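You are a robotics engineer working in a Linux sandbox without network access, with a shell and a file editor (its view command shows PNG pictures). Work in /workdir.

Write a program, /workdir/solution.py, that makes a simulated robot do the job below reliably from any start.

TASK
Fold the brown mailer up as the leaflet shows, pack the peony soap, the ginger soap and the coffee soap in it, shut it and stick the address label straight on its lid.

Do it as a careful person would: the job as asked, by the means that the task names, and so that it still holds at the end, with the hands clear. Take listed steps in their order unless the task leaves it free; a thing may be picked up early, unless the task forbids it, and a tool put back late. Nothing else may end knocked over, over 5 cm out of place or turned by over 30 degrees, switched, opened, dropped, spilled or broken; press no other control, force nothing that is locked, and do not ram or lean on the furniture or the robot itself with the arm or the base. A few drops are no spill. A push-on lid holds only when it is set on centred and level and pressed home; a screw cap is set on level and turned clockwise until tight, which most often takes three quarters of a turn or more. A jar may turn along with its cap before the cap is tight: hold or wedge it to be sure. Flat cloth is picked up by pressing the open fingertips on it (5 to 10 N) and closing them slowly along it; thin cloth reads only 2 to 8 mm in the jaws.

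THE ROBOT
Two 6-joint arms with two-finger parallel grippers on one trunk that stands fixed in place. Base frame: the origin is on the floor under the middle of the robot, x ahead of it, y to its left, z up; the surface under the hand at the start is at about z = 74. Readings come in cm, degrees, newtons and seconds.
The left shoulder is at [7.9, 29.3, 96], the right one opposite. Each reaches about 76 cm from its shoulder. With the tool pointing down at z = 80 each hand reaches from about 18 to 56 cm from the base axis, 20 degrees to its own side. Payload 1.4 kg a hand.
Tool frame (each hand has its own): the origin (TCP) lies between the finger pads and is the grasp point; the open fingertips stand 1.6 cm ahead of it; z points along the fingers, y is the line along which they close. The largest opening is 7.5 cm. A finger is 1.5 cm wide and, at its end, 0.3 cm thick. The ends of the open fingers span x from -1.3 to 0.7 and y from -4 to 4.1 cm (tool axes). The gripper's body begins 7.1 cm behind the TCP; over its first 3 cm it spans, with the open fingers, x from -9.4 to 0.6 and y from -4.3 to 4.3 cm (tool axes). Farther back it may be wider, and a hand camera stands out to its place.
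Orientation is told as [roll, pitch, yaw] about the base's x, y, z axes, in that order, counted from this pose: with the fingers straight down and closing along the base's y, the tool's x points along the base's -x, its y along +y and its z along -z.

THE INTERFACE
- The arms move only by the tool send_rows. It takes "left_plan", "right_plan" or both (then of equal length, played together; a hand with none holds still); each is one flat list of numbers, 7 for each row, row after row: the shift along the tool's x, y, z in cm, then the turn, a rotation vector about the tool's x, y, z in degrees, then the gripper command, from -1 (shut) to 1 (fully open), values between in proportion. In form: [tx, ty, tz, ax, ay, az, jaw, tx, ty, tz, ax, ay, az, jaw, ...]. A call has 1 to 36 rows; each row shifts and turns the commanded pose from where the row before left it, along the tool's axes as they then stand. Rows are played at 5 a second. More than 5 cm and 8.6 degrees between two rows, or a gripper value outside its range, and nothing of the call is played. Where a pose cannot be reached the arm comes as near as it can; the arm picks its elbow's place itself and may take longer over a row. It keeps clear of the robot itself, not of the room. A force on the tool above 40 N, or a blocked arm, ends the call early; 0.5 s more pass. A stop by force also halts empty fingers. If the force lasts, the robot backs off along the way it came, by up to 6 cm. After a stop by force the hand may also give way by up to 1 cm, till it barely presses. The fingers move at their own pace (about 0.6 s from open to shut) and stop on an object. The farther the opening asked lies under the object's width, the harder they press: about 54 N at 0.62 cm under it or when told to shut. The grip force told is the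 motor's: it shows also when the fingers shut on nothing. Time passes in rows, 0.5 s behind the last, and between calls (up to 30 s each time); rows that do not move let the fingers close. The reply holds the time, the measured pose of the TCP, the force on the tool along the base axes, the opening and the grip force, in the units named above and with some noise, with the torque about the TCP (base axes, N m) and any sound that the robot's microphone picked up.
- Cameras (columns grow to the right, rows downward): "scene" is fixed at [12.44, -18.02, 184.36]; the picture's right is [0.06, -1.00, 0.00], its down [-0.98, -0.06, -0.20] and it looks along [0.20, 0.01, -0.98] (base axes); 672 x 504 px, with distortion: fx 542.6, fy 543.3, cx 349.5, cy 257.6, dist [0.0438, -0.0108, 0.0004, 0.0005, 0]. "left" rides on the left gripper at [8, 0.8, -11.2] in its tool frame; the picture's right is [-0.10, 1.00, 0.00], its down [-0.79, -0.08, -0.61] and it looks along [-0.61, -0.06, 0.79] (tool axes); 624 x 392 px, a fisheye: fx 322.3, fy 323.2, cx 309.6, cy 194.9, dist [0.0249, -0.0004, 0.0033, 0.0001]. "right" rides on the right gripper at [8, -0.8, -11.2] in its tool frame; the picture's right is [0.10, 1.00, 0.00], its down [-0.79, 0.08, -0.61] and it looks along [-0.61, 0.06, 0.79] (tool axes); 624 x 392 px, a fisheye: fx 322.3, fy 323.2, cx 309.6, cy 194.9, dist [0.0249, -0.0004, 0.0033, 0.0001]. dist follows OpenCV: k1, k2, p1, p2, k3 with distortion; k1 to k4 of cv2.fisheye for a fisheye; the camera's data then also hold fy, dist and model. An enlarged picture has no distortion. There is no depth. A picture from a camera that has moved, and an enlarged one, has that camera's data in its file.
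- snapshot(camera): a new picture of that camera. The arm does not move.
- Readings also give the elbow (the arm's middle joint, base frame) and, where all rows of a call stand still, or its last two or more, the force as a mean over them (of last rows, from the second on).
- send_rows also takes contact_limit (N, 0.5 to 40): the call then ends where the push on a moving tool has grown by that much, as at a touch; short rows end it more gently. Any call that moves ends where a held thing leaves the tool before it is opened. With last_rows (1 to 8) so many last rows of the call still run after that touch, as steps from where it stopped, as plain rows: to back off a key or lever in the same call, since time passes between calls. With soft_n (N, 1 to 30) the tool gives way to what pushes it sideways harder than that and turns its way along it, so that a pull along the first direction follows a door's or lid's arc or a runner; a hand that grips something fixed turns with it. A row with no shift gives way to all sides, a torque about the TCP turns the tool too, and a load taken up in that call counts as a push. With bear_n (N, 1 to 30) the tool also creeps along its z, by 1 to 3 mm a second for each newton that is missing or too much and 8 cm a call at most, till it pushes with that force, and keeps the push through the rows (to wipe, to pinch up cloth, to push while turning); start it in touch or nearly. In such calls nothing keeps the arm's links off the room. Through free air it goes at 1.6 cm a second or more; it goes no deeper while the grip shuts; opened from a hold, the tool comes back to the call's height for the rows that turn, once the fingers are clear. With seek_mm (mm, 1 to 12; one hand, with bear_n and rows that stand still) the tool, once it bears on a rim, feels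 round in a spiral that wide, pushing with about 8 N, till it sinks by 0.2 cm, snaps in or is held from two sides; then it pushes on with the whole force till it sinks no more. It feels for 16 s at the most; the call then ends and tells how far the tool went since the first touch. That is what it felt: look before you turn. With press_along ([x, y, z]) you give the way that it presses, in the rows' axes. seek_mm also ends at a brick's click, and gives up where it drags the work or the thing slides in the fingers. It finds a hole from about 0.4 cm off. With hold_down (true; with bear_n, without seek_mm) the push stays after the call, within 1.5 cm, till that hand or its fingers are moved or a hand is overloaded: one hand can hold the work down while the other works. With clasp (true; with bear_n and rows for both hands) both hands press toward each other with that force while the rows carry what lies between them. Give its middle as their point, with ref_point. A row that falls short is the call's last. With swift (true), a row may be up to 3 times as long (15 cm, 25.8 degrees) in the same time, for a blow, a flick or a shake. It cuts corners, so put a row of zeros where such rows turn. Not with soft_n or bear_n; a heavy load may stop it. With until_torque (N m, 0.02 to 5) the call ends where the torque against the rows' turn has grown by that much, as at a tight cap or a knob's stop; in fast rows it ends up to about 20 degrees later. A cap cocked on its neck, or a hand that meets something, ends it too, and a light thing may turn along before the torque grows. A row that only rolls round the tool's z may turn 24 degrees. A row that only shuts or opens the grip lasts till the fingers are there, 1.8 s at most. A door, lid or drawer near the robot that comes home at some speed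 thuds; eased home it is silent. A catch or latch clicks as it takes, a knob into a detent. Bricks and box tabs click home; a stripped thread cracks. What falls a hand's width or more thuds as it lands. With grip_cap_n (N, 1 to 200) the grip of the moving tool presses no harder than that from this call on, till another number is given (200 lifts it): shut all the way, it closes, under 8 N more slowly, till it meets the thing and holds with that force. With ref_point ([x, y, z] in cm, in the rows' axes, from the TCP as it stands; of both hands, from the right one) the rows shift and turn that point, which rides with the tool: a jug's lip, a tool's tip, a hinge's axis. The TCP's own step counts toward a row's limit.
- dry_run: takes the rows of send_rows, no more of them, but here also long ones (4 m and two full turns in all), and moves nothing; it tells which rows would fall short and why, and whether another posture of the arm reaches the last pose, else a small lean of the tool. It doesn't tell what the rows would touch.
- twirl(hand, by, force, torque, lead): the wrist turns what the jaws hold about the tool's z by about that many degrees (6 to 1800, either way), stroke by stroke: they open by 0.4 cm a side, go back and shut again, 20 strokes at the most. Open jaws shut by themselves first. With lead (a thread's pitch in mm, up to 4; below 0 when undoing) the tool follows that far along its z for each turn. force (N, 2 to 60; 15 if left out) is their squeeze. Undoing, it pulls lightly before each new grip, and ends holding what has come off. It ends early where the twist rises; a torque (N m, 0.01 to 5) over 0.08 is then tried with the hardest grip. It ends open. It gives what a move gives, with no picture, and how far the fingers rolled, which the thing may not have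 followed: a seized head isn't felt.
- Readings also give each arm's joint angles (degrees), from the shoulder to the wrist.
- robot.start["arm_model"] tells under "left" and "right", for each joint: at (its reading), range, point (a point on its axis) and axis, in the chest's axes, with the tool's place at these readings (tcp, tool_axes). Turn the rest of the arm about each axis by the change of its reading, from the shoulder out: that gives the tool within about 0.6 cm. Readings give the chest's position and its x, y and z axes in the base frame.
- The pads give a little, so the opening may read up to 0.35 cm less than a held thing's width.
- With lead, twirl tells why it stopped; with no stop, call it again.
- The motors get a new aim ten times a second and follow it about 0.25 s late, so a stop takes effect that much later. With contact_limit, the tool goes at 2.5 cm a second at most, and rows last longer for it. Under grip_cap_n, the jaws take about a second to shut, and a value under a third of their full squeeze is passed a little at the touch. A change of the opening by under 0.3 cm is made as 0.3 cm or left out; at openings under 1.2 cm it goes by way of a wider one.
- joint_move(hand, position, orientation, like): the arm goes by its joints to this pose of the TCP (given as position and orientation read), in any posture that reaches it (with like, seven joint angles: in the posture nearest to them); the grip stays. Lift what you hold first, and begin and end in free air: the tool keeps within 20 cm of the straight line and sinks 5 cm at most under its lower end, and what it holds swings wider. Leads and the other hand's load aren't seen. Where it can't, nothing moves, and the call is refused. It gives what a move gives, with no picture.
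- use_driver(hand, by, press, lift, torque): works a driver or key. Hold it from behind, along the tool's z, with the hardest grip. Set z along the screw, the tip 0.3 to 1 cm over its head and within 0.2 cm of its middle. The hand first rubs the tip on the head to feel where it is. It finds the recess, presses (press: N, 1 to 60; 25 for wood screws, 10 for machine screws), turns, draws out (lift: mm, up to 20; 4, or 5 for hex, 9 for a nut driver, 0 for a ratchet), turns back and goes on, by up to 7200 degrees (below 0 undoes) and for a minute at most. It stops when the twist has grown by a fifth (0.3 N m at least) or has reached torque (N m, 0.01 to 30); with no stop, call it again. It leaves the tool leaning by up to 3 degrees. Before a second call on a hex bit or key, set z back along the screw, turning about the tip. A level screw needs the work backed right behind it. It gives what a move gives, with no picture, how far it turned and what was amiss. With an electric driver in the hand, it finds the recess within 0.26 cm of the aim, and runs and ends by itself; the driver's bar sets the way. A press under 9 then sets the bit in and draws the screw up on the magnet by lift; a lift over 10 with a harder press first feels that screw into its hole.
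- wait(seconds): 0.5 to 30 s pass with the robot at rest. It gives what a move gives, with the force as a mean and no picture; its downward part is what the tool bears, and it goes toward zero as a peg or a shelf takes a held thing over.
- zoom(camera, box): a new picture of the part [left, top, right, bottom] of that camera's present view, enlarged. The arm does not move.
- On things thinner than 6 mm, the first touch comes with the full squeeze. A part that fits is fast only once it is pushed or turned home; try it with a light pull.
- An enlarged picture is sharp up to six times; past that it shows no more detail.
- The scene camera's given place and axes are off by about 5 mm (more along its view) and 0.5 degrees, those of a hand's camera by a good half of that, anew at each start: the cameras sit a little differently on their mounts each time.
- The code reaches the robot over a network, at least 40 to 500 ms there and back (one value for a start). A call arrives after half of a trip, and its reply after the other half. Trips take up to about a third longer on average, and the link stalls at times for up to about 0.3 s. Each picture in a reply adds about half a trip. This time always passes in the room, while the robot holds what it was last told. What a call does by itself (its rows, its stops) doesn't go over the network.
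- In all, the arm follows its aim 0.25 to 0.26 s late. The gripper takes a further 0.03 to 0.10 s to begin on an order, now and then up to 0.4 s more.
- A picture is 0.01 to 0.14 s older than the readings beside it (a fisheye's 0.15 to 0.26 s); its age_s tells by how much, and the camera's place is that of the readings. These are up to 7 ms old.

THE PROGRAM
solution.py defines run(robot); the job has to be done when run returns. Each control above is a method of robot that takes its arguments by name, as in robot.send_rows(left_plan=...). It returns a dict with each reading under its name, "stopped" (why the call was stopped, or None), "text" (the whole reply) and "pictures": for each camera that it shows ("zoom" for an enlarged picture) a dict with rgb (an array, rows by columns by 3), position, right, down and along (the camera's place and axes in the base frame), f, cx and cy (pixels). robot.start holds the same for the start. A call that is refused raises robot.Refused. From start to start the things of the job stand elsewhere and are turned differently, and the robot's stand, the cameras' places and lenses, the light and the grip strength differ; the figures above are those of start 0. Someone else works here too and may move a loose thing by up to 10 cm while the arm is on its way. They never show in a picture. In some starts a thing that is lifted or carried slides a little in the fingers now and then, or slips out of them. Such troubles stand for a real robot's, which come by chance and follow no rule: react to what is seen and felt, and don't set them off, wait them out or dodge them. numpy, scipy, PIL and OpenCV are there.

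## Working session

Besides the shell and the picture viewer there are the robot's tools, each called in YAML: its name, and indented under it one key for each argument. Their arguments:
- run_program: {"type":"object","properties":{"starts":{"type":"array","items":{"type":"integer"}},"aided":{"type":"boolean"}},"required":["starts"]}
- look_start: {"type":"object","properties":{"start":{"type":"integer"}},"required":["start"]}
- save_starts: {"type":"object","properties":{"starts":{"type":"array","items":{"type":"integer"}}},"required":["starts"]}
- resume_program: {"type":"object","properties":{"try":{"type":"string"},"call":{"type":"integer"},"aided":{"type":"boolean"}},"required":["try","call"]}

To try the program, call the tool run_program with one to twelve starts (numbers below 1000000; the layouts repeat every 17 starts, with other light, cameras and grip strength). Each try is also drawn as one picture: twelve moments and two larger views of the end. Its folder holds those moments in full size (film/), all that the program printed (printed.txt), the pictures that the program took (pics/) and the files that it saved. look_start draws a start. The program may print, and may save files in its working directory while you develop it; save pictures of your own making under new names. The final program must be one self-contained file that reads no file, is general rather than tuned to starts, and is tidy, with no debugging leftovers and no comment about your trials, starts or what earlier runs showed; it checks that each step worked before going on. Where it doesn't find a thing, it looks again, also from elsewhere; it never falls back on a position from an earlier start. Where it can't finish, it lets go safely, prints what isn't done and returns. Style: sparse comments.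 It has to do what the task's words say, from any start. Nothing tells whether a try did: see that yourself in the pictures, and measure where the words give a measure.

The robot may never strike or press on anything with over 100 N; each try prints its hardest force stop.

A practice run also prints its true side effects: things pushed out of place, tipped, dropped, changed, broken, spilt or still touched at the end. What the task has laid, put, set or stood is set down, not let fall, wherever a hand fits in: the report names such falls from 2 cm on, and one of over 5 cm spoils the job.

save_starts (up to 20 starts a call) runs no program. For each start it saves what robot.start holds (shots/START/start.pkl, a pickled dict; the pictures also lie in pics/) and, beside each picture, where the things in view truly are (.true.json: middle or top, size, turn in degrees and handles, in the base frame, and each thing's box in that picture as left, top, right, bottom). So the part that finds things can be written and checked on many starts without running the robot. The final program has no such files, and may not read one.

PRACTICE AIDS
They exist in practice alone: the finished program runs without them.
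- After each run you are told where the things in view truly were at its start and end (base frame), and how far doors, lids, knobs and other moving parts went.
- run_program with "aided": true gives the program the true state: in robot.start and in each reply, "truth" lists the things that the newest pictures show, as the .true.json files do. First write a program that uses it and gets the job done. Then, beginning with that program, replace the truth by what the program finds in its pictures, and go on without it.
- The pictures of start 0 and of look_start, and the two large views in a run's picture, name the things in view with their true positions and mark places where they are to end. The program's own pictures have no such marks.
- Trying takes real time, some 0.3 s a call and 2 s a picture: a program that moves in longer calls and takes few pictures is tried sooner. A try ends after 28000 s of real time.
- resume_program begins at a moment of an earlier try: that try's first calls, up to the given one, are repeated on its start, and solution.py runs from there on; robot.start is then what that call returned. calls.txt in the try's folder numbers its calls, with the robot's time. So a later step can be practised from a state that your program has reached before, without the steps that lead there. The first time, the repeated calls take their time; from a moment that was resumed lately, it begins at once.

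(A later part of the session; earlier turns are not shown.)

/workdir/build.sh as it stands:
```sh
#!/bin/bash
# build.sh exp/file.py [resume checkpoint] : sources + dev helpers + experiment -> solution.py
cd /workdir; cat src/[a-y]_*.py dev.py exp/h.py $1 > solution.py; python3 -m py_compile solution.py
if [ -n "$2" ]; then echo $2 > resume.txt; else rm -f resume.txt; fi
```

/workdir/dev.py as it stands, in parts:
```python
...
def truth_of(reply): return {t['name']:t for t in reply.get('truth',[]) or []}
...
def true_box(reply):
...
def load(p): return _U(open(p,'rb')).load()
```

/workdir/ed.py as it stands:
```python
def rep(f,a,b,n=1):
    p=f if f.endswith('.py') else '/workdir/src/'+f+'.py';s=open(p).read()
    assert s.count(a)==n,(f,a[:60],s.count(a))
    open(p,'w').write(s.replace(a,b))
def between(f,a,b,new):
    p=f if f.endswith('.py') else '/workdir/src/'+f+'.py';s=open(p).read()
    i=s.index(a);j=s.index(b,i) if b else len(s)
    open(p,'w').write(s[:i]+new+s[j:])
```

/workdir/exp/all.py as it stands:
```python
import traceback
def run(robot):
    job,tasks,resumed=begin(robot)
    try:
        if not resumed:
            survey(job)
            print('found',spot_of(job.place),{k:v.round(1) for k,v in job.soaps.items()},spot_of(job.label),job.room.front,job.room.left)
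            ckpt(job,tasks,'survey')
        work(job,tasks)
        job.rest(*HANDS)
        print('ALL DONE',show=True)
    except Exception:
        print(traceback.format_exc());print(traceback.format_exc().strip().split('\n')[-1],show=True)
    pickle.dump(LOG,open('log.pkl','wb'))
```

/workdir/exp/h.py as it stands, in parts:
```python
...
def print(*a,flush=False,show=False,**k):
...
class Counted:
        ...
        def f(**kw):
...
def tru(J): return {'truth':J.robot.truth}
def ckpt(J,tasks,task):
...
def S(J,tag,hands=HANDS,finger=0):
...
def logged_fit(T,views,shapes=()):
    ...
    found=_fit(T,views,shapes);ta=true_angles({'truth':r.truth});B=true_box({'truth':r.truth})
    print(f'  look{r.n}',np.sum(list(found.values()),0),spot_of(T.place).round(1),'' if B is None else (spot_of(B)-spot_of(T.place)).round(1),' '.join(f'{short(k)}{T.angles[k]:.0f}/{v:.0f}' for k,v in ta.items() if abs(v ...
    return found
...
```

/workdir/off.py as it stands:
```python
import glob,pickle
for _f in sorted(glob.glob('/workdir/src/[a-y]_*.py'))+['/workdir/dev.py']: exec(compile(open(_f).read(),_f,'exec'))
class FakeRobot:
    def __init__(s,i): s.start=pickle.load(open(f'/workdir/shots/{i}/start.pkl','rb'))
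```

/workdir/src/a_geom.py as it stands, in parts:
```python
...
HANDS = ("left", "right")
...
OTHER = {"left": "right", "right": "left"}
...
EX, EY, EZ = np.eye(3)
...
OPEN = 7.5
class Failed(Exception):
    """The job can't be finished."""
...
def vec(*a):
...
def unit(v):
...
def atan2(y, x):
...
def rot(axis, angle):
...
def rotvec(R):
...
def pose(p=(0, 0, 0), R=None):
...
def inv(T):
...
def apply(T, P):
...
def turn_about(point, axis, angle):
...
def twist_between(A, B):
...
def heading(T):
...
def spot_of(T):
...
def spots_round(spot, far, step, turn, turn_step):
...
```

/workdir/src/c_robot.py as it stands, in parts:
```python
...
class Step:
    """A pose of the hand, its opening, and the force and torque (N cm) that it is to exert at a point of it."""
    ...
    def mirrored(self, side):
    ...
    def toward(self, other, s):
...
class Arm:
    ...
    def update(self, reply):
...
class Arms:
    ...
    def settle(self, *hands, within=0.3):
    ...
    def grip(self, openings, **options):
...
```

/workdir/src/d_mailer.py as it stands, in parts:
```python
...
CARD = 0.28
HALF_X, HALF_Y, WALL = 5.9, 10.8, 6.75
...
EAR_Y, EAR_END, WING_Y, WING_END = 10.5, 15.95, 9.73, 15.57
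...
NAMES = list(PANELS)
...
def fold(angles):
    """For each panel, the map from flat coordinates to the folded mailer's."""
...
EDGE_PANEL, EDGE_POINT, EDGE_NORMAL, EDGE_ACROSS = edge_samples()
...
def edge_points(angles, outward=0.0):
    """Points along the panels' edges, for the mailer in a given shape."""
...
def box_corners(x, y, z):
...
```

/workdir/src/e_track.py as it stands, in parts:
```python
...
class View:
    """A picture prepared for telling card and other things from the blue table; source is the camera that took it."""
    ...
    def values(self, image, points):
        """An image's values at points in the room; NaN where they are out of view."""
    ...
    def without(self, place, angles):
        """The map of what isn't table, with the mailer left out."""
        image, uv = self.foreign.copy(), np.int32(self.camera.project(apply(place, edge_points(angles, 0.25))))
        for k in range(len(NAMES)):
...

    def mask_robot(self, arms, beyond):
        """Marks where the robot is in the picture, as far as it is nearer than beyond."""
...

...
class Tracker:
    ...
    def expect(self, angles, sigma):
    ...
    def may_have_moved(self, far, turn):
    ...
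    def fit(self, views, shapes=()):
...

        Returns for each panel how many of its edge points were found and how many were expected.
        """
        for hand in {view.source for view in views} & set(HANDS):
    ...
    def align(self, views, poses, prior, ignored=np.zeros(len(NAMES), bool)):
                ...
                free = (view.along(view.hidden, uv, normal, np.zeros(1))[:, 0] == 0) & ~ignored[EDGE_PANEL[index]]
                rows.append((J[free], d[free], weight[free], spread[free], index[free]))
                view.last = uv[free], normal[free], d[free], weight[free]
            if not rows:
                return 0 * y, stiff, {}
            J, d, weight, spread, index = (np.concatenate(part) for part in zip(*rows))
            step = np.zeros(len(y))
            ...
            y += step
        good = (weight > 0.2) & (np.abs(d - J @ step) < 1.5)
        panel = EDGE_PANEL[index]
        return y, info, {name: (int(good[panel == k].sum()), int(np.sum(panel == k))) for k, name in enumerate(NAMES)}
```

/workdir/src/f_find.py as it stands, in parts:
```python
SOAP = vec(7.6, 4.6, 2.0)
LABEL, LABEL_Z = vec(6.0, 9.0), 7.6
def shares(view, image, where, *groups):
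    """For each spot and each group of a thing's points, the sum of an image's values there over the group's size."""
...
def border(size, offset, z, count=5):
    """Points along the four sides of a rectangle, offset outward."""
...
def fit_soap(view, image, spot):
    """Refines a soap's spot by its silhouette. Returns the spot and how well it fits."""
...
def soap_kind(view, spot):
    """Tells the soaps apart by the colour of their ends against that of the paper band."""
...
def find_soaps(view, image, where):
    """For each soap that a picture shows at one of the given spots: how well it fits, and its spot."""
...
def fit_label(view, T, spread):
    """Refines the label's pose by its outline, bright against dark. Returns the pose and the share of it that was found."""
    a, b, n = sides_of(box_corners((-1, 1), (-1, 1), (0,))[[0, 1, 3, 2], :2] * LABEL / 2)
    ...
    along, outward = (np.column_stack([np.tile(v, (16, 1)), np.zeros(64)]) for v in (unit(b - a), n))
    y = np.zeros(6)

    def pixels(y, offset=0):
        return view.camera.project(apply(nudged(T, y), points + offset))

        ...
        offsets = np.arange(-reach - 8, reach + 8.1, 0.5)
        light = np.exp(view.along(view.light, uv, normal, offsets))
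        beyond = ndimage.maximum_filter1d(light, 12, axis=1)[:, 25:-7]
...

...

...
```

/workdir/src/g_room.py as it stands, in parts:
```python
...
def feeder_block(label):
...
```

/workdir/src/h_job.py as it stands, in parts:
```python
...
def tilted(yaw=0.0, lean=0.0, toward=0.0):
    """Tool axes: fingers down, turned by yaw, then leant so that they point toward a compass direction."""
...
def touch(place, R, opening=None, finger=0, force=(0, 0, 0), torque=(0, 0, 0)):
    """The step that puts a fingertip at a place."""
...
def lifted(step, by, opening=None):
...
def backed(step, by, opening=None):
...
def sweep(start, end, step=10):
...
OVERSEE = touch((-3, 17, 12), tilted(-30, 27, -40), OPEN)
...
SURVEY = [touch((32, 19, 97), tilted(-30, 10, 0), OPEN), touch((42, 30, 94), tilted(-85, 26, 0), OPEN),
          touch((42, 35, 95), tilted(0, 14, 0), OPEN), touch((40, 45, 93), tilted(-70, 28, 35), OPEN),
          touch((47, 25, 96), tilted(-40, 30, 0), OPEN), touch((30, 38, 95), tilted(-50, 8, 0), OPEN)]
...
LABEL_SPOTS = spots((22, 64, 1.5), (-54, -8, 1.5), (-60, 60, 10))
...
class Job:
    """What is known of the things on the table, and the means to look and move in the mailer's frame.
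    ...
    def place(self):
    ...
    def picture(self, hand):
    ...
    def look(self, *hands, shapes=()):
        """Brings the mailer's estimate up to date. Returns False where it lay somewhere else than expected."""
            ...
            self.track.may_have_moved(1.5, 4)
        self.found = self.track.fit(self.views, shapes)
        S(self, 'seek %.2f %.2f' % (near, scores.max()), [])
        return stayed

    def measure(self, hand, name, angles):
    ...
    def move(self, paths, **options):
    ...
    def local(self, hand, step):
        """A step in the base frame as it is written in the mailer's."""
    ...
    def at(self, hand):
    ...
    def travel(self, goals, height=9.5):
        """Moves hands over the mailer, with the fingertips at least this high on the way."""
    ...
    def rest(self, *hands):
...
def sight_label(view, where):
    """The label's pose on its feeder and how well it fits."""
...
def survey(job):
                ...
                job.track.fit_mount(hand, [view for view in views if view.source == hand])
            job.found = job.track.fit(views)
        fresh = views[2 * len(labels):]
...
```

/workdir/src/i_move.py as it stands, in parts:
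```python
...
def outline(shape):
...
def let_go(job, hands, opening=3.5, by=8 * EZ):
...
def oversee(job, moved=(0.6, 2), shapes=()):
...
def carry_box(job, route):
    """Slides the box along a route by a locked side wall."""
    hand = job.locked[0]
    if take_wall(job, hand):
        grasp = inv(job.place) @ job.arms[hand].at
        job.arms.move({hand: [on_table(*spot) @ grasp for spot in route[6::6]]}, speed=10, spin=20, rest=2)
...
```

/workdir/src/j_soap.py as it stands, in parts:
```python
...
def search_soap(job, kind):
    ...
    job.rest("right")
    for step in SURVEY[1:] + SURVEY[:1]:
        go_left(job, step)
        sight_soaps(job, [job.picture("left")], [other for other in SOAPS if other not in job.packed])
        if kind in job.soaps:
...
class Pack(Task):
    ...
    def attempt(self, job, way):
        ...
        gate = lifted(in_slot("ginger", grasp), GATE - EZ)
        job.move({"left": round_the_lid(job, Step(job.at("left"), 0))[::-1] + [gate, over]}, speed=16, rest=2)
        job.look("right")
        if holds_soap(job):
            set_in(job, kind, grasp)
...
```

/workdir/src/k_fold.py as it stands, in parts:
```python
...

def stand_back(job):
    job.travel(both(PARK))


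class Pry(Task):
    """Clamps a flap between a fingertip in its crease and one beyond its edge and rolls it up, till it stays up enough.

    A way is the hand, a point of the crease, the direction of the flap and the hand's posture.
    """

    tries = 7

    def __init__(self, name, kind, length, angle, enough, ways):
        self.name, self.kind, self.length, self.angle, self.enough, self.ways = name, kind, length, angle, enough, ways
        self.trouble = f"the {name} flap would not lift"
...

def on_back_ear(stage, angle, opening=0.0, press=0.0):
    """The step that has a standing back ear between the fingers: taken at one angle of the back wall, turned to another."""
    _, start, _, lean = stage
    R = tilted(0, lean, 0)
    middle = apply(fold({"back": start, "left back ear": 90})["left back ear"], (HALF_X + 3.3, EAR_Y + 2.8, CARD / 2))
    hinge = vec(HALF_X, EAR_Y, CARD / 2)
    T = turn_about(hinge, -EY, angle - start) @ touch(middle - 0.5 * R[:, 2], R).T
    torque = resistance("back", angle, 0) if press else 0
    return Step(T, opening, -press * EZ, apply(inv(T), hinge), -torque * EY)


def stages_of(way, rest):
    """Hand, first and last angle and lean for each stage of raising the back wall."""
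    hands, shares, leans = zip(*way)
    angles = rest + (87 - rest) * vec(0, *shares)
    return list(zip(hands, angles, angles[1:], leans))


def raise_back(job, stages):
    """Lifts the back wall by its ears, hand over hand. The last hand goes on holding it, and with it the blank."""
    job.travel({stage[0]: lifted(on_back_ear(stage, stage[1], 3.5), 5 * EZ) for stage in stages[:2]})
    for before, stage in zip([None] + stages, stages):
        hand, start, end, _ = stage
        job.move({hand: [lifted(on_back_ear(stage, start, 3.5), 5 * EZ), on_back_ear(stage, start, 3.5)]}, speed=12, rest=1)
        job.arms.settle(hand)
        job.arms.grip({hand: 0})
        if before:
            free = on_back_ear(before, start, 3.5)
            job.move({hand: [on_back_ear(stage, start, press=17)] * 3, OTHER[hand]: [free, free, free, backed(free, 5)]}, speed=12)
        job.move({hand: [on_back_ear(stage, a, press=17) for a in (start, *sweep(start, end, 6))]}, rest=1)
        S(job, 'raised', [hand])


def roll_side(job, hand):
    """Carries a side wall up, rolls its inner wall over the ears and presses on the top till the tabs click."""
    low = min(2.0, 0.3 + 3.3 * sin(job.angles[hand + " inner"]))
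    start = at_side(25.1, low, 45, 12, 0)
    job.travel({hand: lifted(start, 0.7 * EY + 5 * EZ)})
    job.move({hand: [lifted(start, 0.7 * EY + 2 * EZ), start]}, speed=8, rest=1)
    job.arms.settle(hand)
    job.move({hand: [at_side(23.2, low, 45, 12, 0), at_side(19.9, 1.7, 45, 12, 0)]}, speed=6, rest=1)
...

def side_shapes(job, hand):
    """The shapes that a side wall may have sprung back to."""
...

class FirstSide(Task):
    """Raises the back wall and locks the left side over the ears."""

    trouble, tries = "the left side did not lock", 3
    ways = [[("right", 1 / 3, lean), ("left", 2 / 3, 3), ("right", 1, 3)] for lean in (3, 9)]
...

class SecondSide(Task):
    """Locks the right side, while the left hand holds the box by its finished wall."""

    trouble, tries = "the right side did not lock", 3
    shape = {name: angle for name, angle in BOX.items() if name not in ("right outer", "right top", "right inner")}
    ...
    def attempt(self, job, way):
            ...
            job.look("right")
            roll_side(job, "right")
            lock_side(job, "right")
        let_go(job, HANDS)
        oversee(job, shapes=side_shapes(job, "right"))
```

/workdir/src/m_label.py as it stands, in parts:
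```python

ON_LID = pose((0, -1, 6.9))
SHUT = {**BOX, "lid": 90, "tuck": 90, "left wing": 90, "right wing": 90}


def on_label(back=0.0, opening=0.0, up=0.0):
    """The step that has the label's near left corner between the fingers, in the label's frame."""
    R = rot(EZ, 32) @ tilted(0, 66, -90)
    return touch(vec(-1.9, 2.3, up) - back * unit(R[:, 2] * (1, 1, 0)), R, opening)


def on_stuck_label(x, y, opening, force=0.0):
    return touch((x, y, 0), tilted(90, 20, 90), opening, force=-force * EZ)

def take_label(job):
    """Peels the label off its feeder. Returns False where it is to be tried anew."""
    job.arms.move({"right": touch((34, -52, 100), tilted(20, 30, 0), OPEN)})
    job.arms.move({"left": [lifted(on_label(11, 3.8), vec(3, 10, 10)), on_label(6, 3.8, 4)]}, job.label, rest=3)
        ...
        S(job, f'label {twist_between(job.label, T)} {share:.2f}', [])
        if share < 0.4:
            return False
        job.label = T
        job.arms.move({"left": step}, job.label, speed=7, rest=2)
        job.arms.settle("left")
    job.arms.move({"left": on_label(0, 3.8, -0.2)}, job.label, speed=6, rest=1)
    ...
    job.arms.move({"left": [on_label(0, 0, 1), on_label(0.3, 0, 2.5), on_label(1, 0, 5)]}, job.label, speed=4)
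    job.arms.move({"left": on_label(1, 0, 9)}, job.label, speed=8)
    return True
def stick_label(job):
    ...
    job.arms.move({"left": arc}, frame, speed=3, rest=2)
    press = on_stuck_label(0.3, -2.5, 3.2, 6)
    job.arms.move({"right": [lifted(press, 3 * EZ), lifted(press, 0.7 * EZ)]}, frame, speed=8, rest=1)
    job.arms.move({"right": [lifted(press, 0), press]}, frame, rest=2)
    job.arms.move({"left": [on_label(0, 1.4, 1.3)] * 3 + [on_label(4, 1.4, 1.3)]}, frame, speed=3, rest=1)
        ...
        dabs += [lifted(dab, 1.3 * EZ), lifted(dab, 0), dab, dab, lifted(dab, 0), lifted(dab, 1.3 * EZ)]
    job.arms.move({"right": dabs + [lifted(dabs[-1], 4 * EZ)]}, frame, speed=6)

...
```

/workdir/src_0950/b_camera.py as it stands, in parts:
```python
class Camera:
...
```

View /tmp/m.png

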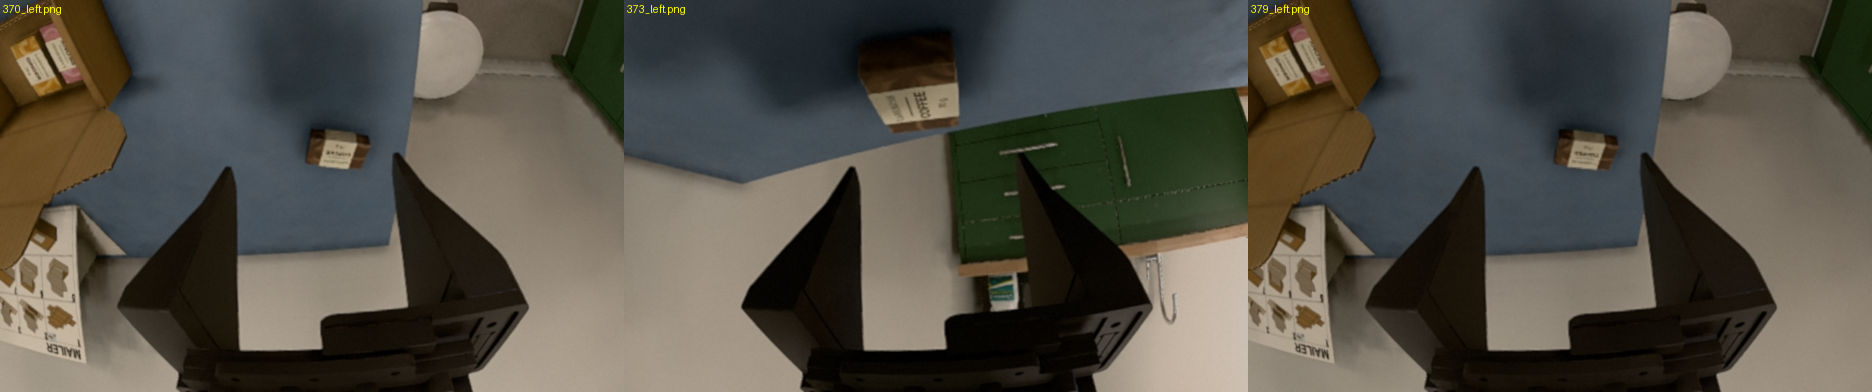

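```bash
cd /workdir; cat >> off.py <<'E'
import builtins,json
P=builtins.print
def job_at(run,n):
    ck=max([f for f in glob.glob(f'/workdir/runs/{run}/ck_*.pkl') if int(f.split('_')[-1][:-4])<=n],key=lambda f:int(f.split('_')[-1][:-4]))
    J=Job.__new__(Job);J.__dict__.update(load(ck)[0]);return J
def pic(run,name):
    d=json.load(open(f'/workdir/runs/{run}/pics/{name}.json'));d['rgb']=cv2.imread(f'/workdir/runs/{run}/pics/{name}.png')[...,::-1].copy();return d
E
ls runs/086_start3/pics | grep png | sed -n '70,80p' | tr '\n' ' '; cat > /tmp/t.py <<'E'
exec(open('/workdir/off.py').read())
def dbg(run,n,name,kind):
    J=job_at(run,n);v=View('left',pic(run,name),J.arms);image=v.without(J.place,J.angles)
    spot=J.soaps[kind];where=spots_round(spot,13.2,1.2,90,15)
    top = box_corners((-3.1, -1.6, 0, 1.6, 3.1), (-1.6, 0, 1.6), (SOAP[2],))
    inside, *sides = shares(v, image, where, top, *border(SOAP, 1.8, SOAP[2] / 2))
    sc=np.minimum(inside, 0.3 * inside - 0.7 * np.mean(sides, axis=0));k=sc.argmax()
    s,fit=fit_soap(v,image,where[k])
    P(spot,where[k],sc[k],inside[k],[x[k].round(2) for x in sides],s,fit,soap_kind(v,s),find_soaps(v,image,where))
    return np.hstack([v.camera.rgb,np.dstack([np.uint8((image+1)*127)*(1-v.hidden)]*3)])
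ims=[dbg('086_start4',320,'373_left','coffee')]
cv2.imwrite('/tmp/m.png',np.vstack(ims)[...,::-1])
E
python3 /tmp/t.py
```

```text
309_right.png 313_left.png 316_left.png 318_left.png 320_left.png 324_left.png 329_right.png 334_left.png 336_left.png 342_right.png 348_left.png [59.88 37.1  74.6 ] [ 46.68  23.9  -15.4 ] 0.0 0.0 [np.float32(0.0), np.float32(0.0), np.float32(0.0), np.float32(0.0)] [ 44.34  21.56 -38.8 ] 0.0 None {}
```

View /tmp/m.png

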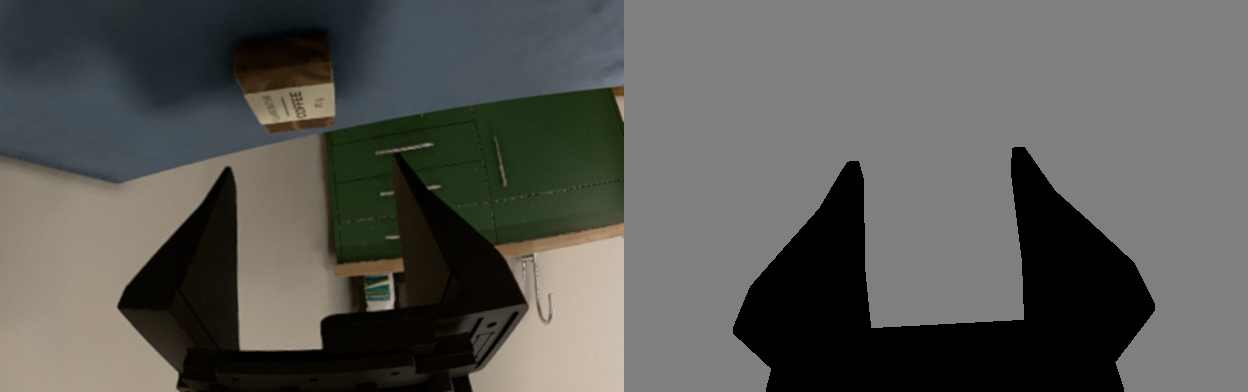

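```bash
cd /workdir; cat > /tmp/e.py <<'E'
exec(open('/workdir/ed.py').read())
between('e_track','        image, uv = self.foreign.copy()','    def mask_robot','''        image, points = self.foreign.copy(), apply(inv(self.camera.T) @ place, edge_points(angles, 0.25))
        for k in range(len(NAMES)):
            ahead = points[(EDGE_PANEL == k) & (unit(points)[:, 2] > 0.2)]
            if len(ahead):
                cv2.fillPoly(image, [np.int32(self.camera.pixels(ahead))], 0.0)
        return image

''')
rep('h_job','''        self.found = self.track.fit(self.views, shapes)
''','''        if self.track.fit(self.views, shapes) < 0.45:
            self.track.may_have_moved(0.8, 2.5)
            self.track.fit(self.views)
''')
rep('h_job','job.found = job.track.fit(views)','job.track.fit(views)')
rep('e_track','''        Returns for each panel how many of its edge points were found and how many were expected.
''','''        Returns the share of the expected edges that was found.
''')
rep('e_track','return 0 * y, stiff, {}','return 0 * y, stiff, 0.0')
rep('e_track','''        good = (weight > 0.2) & (np.abs(d - J @ step) < 1.5)
        panel = EDGE_PANEL[index]
        return y, info, {name: (int(good[panel == k].sum()), int(np.sum(panel == k))) for k, name in enumerate(NAMES)}
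''','''        return y, info, np.sum((weight > 0.2) & (np.abs(d - J @ step) < 1.5)) / max(1, len(d))
''')
rep('e_track','''spread[free], index[free]))''','''spread[free]))''')
rep('e_track','J, d, weight, spread, index = (np','J, d, weight, spread = (np')
rep('exp/h.py',"np.sum(list(found.values()),0)","'%.2f'%found")
rep('i_move','''    hand = job.locked[0]
    if take_wall''','''    hand = job.locked[0]
    job.rest(OTHER[hand])
    if take_wall''')
between('k_fold','def on_back_ear','def roll_side','''def on_back_ear(stage, angle, opening=0.0, press=0.0):
    """The step that has a standing back ear between the fingers: taken at one angle of the back wall, turned to another."""
    _, start, _, lean = stage
    along, out = (np.interp(start, (0, 29, 58), values) for values in ((2.8, 2.6, 3.7), (2.7, 2.4, 3.0)))
    tip = apply(fold({"back": start, "left back ear": 90})["left back ear"], (HALF_X + along, EAR_Y + out, CARD / 2))
    hinge = vec(HALF_X, EAR_Y, CARD / 2)
    T = turn_about(hinge, -EY, angle - start) @ touch(tip, tilted(0, max(lean, start - 55), 0)).T
    torque = resistance("back", angle, 0) if press else 0
    return Step(T, opening, -press * EZ, apply(inv(T), hinge), -torque * EY)


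def stages_of(way, rest):
    """Hand, first and last angle and lean for each stage of raising the back wall."""
    hands, shares, leans = zip(*way)
    angles = rest + (87 - rest) * vec(0, *shares)
    return list(zip(hands, angles, angles[1:], leans))


def raise_back(job, stages, held):
    """Lifts the back wall by its ears, hand over hand. The last hand goes on holding it, and with it the blank."""
    job.travel({stage[0]: lifted(on_back_ear(stage, stage[1], 3.5), 5 * EZ) for stage in stages[:2 - held]})
    for stage in stages:
        hand, start, end, _ = stage
        job.move({hand: [lifted(on_back_ear(stage, start, 3.5), 5 * EZ), on_back_ear(stage, start, 3.5)]}, speed=12, rest=1)
        job.arms.settle(hand)
        job.arms.grip({hand: 0})
        if held:
            holder = job.step(OTHER[hand])
            free, shares = Step(holder.T, 3.5), (0.3, 0.6, 0.9, 1)
            job.move({hand: [on_back_ear(stage, start).toward(on_back_ear(stage, start, press=14), x) for x in shares],
                      OTHER[hand]: [holder.toward(Step(holder.T, 0), x) for x in shares] + [free] * 3 + [backed(free, 5)]}, speed=12)
        job.move({hand: [on_back_ear(stage, a, press=15) for a in (start, *sweep(start, end, 6))]}, rest=1)
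        S(job, 'raised', [hand])
        held = True
    job.travel({"left": lifted(OVERSEE, vec(2, 2, -1), 0)})
    job.track.may_have_moved(0.8, 1.5)
    job.track.expect({"back": 87}, 5)
    return job.measure("left", "back", np.arange(30, 94, 4))


''')
between('k_fold','''        stand_back(job)
        raise_back(job''','class SecondSide','''        stand_back(job)
        angle = raise_back(job, stages_of(way, job.angles["back"]), False)
        for _ in range(2):
            if angle < 80:
                angle = raise_back(job, stages_of([("left", 0.5, 3), ("right", 1, 3)], angle), True)
        if angle >= 80:
            close_side(job, "left")
        let_go(job, ["right"], by=vec(-4, 0, 7))
        if not self.done(job):
            raise Failed(self.trouble)
        oversee(job)


''')
between('k_fold','def side_shapes','class FirstSide','''def close_side(job, hand):
    """Rolls and locks a side while the other hand holds the box; where the tabs don't take, it begins again."""
    for _ in range(3):
        roll_side(job, hand)
        lock_side(job, hand)
        let_go(job, [hand])
        if hand in job.locked:
            return
        job.travel({hand: lifted(OVERSEE, vec(2, 4, 1), 0)})
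        job.track.may_have_moved(0.5, 2)
        job.look(hand, shapes=[{hand + " outer": outer, hand + " top": top, hand + " inner": inner}
                               for outer in (0, 20, 35, 50, 65) for top in (0, 20, 40) for inner in (25, 65)])


''')
rep('k_fold','''            roll_side(job, "right")
            lock_side(job, "right")
        let_go(job, HANDS)
        oversee(job, shapes=side_shapes(job, "right"))''','''            close_side(job, "right")
        let_go(job, ["left"])
        oversee(job)''')
rep('k_fold','''    trouble, tries = "the left side did not lock", 3''','''    trouble = "the left side did not lock"''')
rep('k_fold','''trouble, tries = "the right side did not lock", 3''','''trouble, tries = "the right side did not lock", 2''')
rep('j_soap','''[gate, over]}, speed=16, rest=2)
''','''[gate, over]}, speed=16, rest=2)
        job.track.may_have_moved(0.3, 1)
''')
E
python3 /tmp/e.py; ./build.sh exp/all.py; cat >> /tmp/t.py <<'E'
E
python3 /tmp/t.py; sed -n '/^def roll_side/,/^def lock_side/p' src/k_fold.py | head -8; grep -n "GATE\|def go_left" -A1 src/j_soap.py | head -30
```

```text
[59.88 37.1  74.6 ] [59.88 35.9  89.6 ] 0.74796706 0.8598903 [np.float32(-1.0), np.float32(-1.0), np.float32(0.2), np.float32(-1.0)] [60.26 36.74 74.  ] 0.9041008 coffee {'coffee': (np.float32(0.9041008), array([60.26, 36.74, 74.  ]))}
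def roll_side(job, hand):
    """Carries a side wall up, rolls its inner wall over the ears and presses on the top till the tabs click."""
    low = min(2.0, 0.3 + 3.3 * sin(job.angles[hand + " inner"]))
    start = at_side(25.1, low, 45, 12, 0)
    job.travel({hand: lifted(start, 0.7 * EY + 5 * EZ)})
    job.move({hand: [lifted(start, 0.7 * EY + 2 * EZ), start]}, speed=8, rest=1)
    job.arms.settle(hand)
    job.move({hand: [at_side(23.2, low, 45, 12, 0), at_side(19.9, 1.7, 45, 12, 0)]}, speed=6, rest=1)
6:GATE = vec(-1, 28, 9)
7-
--
36:    return [lifted(high, EY * max(0, GATE[1] - high.T[1, 3])), high]
37-
--
39:def go_left(job, step):
40-    """Takes the left hand to a step given in the base frame."""
--
222:        gate = lifted(in_slot("ginger", grasp), GATE - EZ)
223-        job.move({"left": round_the_lid(job, Step(job.at("left"), 0))[::-1] + [gate, over]}, speed=16, rest=2)
```

```bash
cd /workdir; f=$(ls runs/086_start3/pics/*.png | tail -6); echo $f; python3 mont.py /tmp/m.png 3 624 $f
```

```text
runs/086_start3/pics/428_left.png runs/086_start3/pics/432_left.png runs/086_start3/pics/440_right.png runs/086_start3/pics/444_right.png runs/086_start3/pics/453_left.png runs/086_start3/pics/454_right.png
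```

View /tmp/m.png

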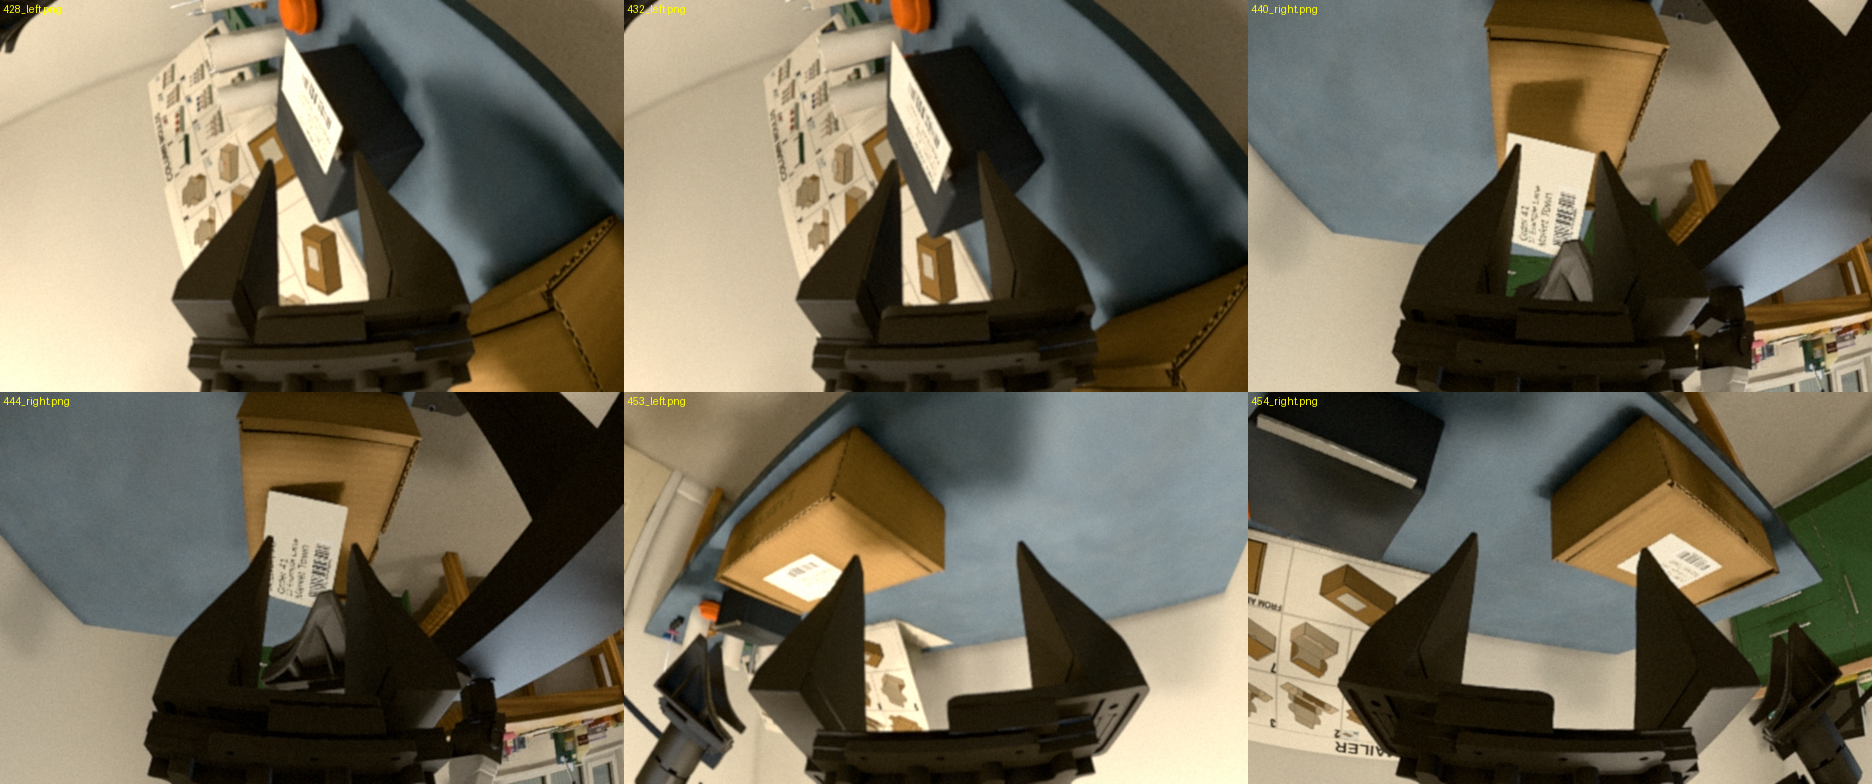

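```bash
cd /workdir; cat > /tmp/t.py <<'E'
exec(open('/workdir/off.py').read())
ims=[]
def draw(v,T):
    im=np.ascontiguousarray(v.camera.rgb.copy());uv=v.camera.project(apply(T,border(LABEL,0,0,12).reshape(-1,3)))
    for p in uv: cv2.circle(im,tuple(np.int32(p*8+4)),10,(255,0,0),-1,cv2.LINE_AA,3)
    ims.append(im)
for n in (393,396):
    d=load(f'runs/086_start3/look_{n}.pkl');T=d['track'];v=View('right',d['raw']['right'],T.arms);T.fit([v])
    t=truth_of({'truth':d['truth']})['address label'];P({k:x for k,x in t.items() if k!='box'})
    flat=T.arms['left'].at@inv(on_label().T)
    P('flat',flat[:3,3],heading(flat),'box',spot_of(T.place))
    for ax in (0,32):
      for droop in (25,33):
        G=flat@turn_about(vec(-1.9,2.3,0),rot(EZ,ax)@EX,droop)
        F,share=fit_label(v,G,vec(1,1,1,8,8,8))
        L=inv(flat)@F;n_=L[:3,2];sw=rot(np.cross(EZ,n_),np.degrees(np.arccos(n_[2])))
        P(ax,droop,round(share,2),F[:3,3],'pinch',apply(L,(-1.9,2.3,0)),'swing',rotvec(sw),'twist',rotvec(sw.T@L[:3,:3])[2].round(1))
    draw(v,F)
d=load('runs/086_start3/look_406.pkl');T=d['track'];vs=[View(h,d['raw'][h],T.arms) for h in HANDS];T.fit(vs)
t=truth_of({'truth':d['truth']});P(t['address label'],spot_of(true_box({'truth':d['truth']})))
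for v in vs:
    F,share=fit_label(v,T.place@ON_LID,vec(2,2,.1,.5,.5,8));P(share,spot_of(inv(T.place)@F));draw(v,F)
cv2.imwrite('/tmp/m.png',np.vstack([np.hstack(ims[:2]),np.hstack(ims[2:])])[...,::-1])
E
python3 /tmp/t.py
```

```text
{'name': 'address label', 'centre': [38.4, 1.2, 87.8], 'size': [9.0, 6.0, 0.0], 'yaw': -93.0, 'tilt': 33, 'foot_top_z': [85.0, 90.6]}
flat [37.57  1.11 89.72] -0.6096241094342875 box [36.84  2.91 -0.65]
0 25 0.31 [37.48  1.11 88.31] pinch [-1.8   1.95  0.04] swing [24.45 16.12  0.  ] twist 0.7
0 33 0.34 [37.45  1.55 88.03] pinch [-1.83  2.29 -0.11] swing [26.63 18.36  0.  ] twist 1.7
32 25 0.31 [37.41  1.07 88.36] pinch [-1.88  1.9   0.11] swing [24.21 17.22  0.  ] twist 1.2
32 33 0.33 [37.3   1.56 88.06] pinch [-1.98  2.27 -0.04] swing [26.82 19.72  0.  ] twist 2.4
{'name': 'address label', 'centre': [38.3, 1.4, 84.2], 'size': [9.0, 6.0, 0.0], 'yaw': -93.0, 'tilt': 33, 'foot_top_z': [81.4, 86.9]}
flat [37.3   1.25 86.18] -0.6415900679870609 box [36.85  3.   -0.56]
0 25 0.53 [38.08  1.72 84.23] pinch [-0.97  2.39 -0.45] swing [26.21 15.81  0.  ] twist 1.2
0 33 0.53 [38.08  1.75 84.2 ] pinch [-0.96  2.42 -0.49] swing [26.63 15.06  0.  ] twist 0.8
32 25 0.53 [38.08  1.67 84.28] pinch [-0.97  2.32 -0.39] swing [25.99 16.38  0.  ] twist 1.5
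32 33 0.53 [38.08  1.7  84.24] pinch [-0.97  2.36 -0.43] swing [26.07 16.23  0.  ] twist 1.3
{'name': 'address label', 'centre': [38.1, 1.6, 81.0], 'size': [9.0, 6.0, 0.0], 'yaw': -91.0, 'tilt': 2, 'foot_top_z': [80.8, 81.2]} [37.4  2.8 -1. ]
0.46875 [-3.56  6.73 -1.07]
0.625 [ 0.85 -1.3   0.03]
```

View /tmp/m.png

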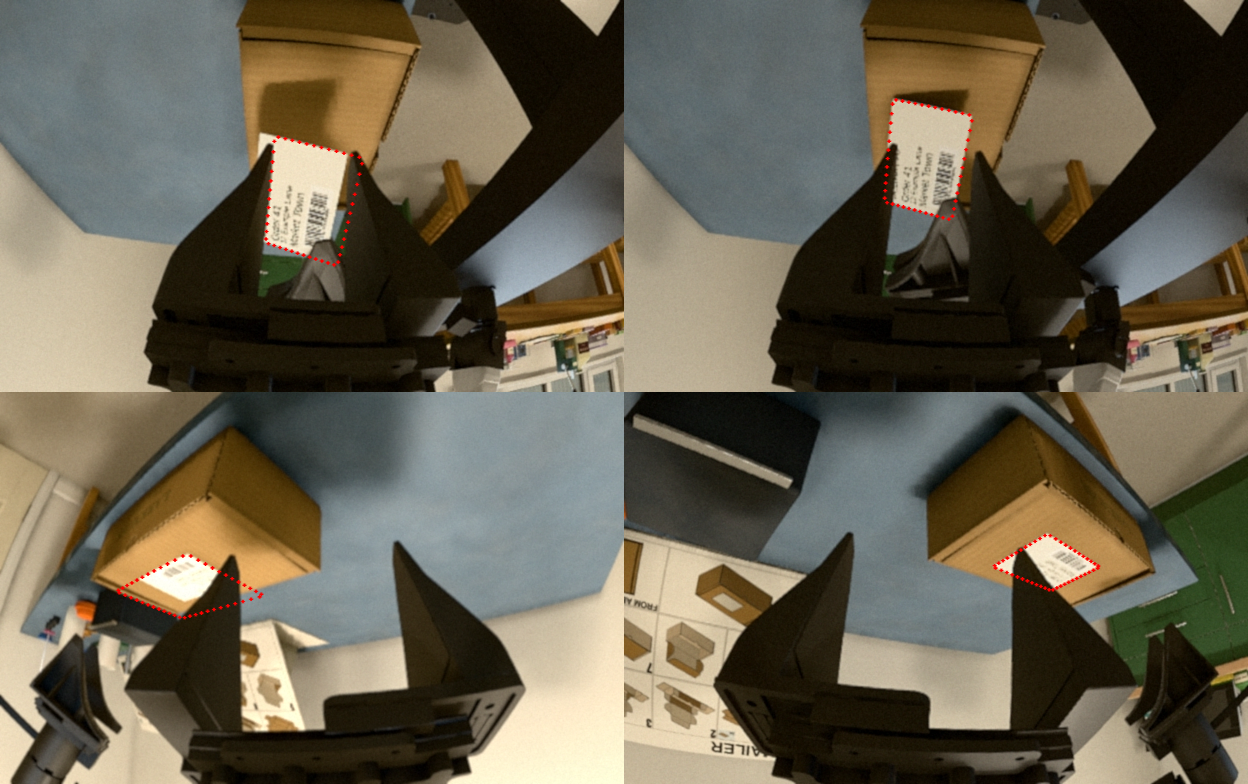

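```bash
cd /workdir; cat > /tmp/e.py <<'E'
exec(open('/workdir/ed.py').read())
rep('f_find','''    y = np.zeros(6)

    def pixels''','''    y, white = np.zeros(6), cv2.GaussianBlur(np.float32(view.camera.rgb.min(axis=2)), (0, 0), 0.8) + 13

    def pixels''')
rep('f_find','light = np.exp(view.along(view.light, uv, normal, offsets))','light = view.along(white, uv, normal, offsets)')
rep('f_find','by its outline, bright against dark.','by its white outline.')
rep('j_soap','''    for step in SURVEY[1:] + SURVEY[:1]:
        go_left(job, step)
''','''    for step in SURVEY[1:] + SURVEY[:1]:
        go_left(job, lifted(step, EY * max(0, 28 - job.local("left", step).T[1, 3]) * bool(job.locked)))
''')
between('m_label','def on_label','def on_stuck_label','''def on_label(back=0.0, opening=0.0, up=0.0):
    """The step that has the label's near left corner between the fingers, in the label's frame."""
    R = rot(EZ, 32) @ tilted(0, 66, -90)
    return touch(PINCH + up * EZ - back * unit(R[:, 2] * (1, 1, 0)), R, opening)


''')
rep('m_label','ON_LID = pose((0, -1, 6.9))\n','ON_LID = pose((0, -1, 6.9))\nPINCH = vec(-1.9, 2.3, 0)\n')
between('m_label','def take_label','''    job.arms.move({"right": touch((34''','''def search_label(job):
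    """Looks for the label on its feeder, from one place after another."""
    job.rest("left")
    for step in SURVEY:
        job.arms.move({"right": step.mirrored(-1)}, rest=3)
        label, fit = sight_label(job.picture("right"), LABEL_SPOTS)
        if fit > 0.33:
            job.label, job.room.feeder = label, feeder_block(label)
            return
    raise Failed("the label is neither on its feeder nor on the lid")


def take_label(job):
    """Peels the label off its feeder. Returns False where it is to be tried anew."""
''')
rep('m_label','''        if share < 0.4:
            return False
''','''        if share < 0.4:
            job.arms.move({"left": lifted(on_label(11, 3.8), vec(3, 10, 10))}, job.label)
            search_label(job)
            return False
''')
between('m_label','''    job.arms.move({"left": on_label(1, 0, 9)}, job.label, speed=8)''','''    press = on_stuck_label''','''    job.arms.move({"left": on_label(1, 0, 9)}, job.label, speed=8, rest=2)
    S(job, f'left behind {fit_label(job.picture("left"), job.label, vec(1, 1, 0.5, 3, 3, 5))[1]:.2f}', [])
    return fit_label(job.picture("left"), job.label, vec(1, 1, 0.5, 3, 3, 5))[1] < 0.6


def view_lid(job):
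    job.arms.move({"right": lifted(on_stuck_label(1, -9, OPEN), 9 * EZ)}, job.place @ ON_LID, rest=2)
    job.track.may_have_moved(0.3, 1)
    job.look("right")
    return job.views[0]


def turn_in_fingers(job, view):
    """How far the drooping label has turned in the fingers."""
    flat = job.arms["left"].at @ inv(on_label().T)
    droop = turn_about(PINCH, rot(EZ, 32) @ EX, 31)
    fits = [fit_label(view, flat @ droop @ turn_about(PINCH, EZ, turn), vec(1, 1, 1, 8, 8, 8)) for turn in (0, -14, 14, -28, 28)]
    label, share = max(fits, key=lambda fit: fit[1])
    R = (inv(flat) @ label)[:3, :3]
    turn = atan2(R[1, 0] - R[0, 1], R[0, 0] + R[1, 1])
    S(job, f'in fingers {turn:.1f} {share:.2f} {truth_of(tru(job)).get("address label")}', [])
    return turn if share > 0.45 and abs(turn) > 3 else 0.0


def stick_label(job):
    """Lays the label on the lid, far end first, and holds it down while the finger under it comes out."""
    job.arms.move({"left": on_label(-1, 0, 9)}, job.place @ ON_LID, speed=15)
    turn = turn_in_fingers(job, view_lid(job))
    ckpt(job, [], 'held')
    lid = job.place @ ON_LID
    frame = lid @ turn_about(np.zeros(3), EZ, -turn)
    arc = [on_label(-0.8 * (8.3 - np.sqrt(8.3 ** 2 - min(up, 4.3) ** 2)), 0, up) for up in (5.5, 4, 2.5, 1.5, 0.7)]
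    job.arms.move({"left": arc[0]}, frame, speed=8, rest=1)
    job.arms.settle("left")
    job.arms.move({"left": arc}, frame, speed=3, rest=2)
''')
rep('m_label','lifted(press, 0.7 * EZ)]}, frame','lifted(press, 0.7 * EZ)]}, lid')
rep('m_label','[lifted(press, 0), press]}, frame','[lifted(press, 0), press]}, lid')
rep('m_label','4 * EZ)]}, frame, speed=6)','4 * EZ)]}, lid, speed=6)')
between('m_label','''            oversee(job)
            job.labelled''',None,'''            label, share = fit_label(view_lid(job), job.place @ ON_LID, vec(2, 2, 0.1, 0.5, 0.5, 8))
            S(job, f'stuck {spot_of(inv(job.place) @ label)} {share:.2f}', [])
            job.labelled = share > 0.4
            if job.labelled and abs(heading(inv(job.place) @ label)) > 5:
                print("The label is not straight.")
''')
E
python3 /tmp/e.py; ./build.sh exp/all.py; python3 /tmp/t.py; cat > /tmp/t2.py <<'E'
exec(open('/workdir/off.py').read())
for run,n,names in (('086_start3',378,('428_left','432_left')),):
    J=job_at(run,n)
    for nm in names:
        v=View('left',pic(run,nm),J.arms);T,s=fit_label(v,J.label,vec(2, 2, 0.5, 1.5, 1.5, 8));P(nm,twist_between(J.label,T),s)
for run in sorted(glob.glob('runs/086_start*'))+sorted(glob.glob('runs/084_start*'))+sorted(glob.glob('runs/074_start*')):
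    run=run[5:];J=job_at(run,20);o=[]
    for f in sorted(glob.glob(f'runs/{run}/pics/*_right.png'))[1:5]:
        v=View('right',pic(run,f.split('/')[-1][:-4]),J.arms);T,s=sight_label(v,LABEL_SPOTS);o.append(f'{spot_of(T).round(1)} {s:.2f}')
    P(run,spot_of(J.label).round(1),o)
E
python3 /tmp/t2.py
```

```text
{'name': 'address label', 'centre': [38.4, 1.2, 87.8], 'size': [9.0, 6.0, 0.0], 'yaw': -93.0, 'tilt': 33, 'foot_top_z': [85.0, 90.6]}
flat [37.57  1.11 89.72] -0.6096241094342875 box [36.84  2.91 -0.65]
0 25 0.3 [37.48  1.   88.59] pinch [-1.32  2.46 -0.27] swing [ 24.56 -14.68   0.  ] twist -17.6
0 33 0.31 [37.61  1.51 88.21] pinch [-1.17  2.95 -0.57] swing [ 27.11 -17.44   0.  ] twist -18.6
32 25 0.28 [37.33  1.1  88.55] pinch [-1.41  2.6  -0.33] swing [ 24.14 -16.11   0.  ] twist -19.1
32 33 0.3 [37.35  1.62 88.17] pinch [-1.44  3.05 -0.61] swing [ 27.15 -17.17   0.  ] twist -18.4
{'name': 'address label', 'centre': [38.3, 1.4, 84.2], 'size': [9.0, 6.0, 0.0], 'yaw': -93.0, 'tilt': 33, 'foot_top_z': [81.4, 86.9]}
flat [37.3   1.25 86.18] -0.6415900679870609 box [36.85  3.   -0.56]
0 25 0.53 [38.09  1.69 84.25] pinch [-0.95  2.36 -0.43] swing [26.35 15.69  0.  ] twist 0.9
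0 33 0.55 [38.1   1.77 84.18] pinch [-0.93  2.45 -0.51] swing [26.95 14.64  0.  ] twist 0.4
32 25 0.53 [38.08  1.6  84.35] pinch [-0.96  2.23 -0.3 ] swing [25.93 17.42  0.  ] twist 1.8
32 33 0.53 [38.08  1.61 84.33] pinch [-0.96  2.25 -0.31] swing [26.06 17.46  0.  ] twist 1.8
{'name': 'address label', 'centre': [38.1, 1.6, 81.0], 'size': [9.0, 6.0, 0.0], 'yaw': -91.0, 'tilt': 2, 'foot_top_z': [80.8, 81.2]} [37.4  2.8 -1. ]
0.625 [ 0.81 -1.14 -1.37]
0.625 [ 0.73 -1.54 -0.15]
428_left [-0.21  0.58  0.44  0.14 -0.24  1.1 ] 1.0
432_left [-0.32  0.56  0.61  0.22 -0.26  1.39] 0.984375
086_start0 [ 27.4 -41.8 -15.2] ['[ 50.  -26.7  24.7] 0.04', '[ 29.  -31.  -31.6] 0.03', '[ 57.5 -45.  -48. ] 0.00', '[ 27.4 -41.8 -15.1] 0.74']
086_start3 [ 38.1 -25.5  -8.8] ['[ 38.2 -25.2  -8.2] 0.74', '[ 38.3 -25.1  -8.7] 0.41', '[ 38.4 -25.   -8.8] 0.30', '[ 50.3 -49.7 -83.3] 0.11']
086_start4 [ 54.5 -25.    0.6] ['[ 54.1 -24.9   0.2] 0.34', '[ 54.4 -24.9   0.6] 0.89', '[ 54.5 -24.9   0.2] 0.69', '[ 54.  -25.3   0.8] 0.37']
086_start6 [ 43.5 -31.4  -4.4] ['[ 43.5 -31.5  -4.4] 0.95', '[ 43.3 -31.4  -4.4] 0.43', '[ 43.5 -31.3  -4.5] 0.91', '[ 43.3 -31.1  -4.3] 0.16']Traceback (most recent call last):
  File "/tmp/t2.py", line 7, in <module>
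    run=run[5:];J=job_at(run,20);o=[]
                  ~~~~~~^^^^^^^^
  File "<string>", line 8, in job_at
ValueError: max() iterable argument is empty
```

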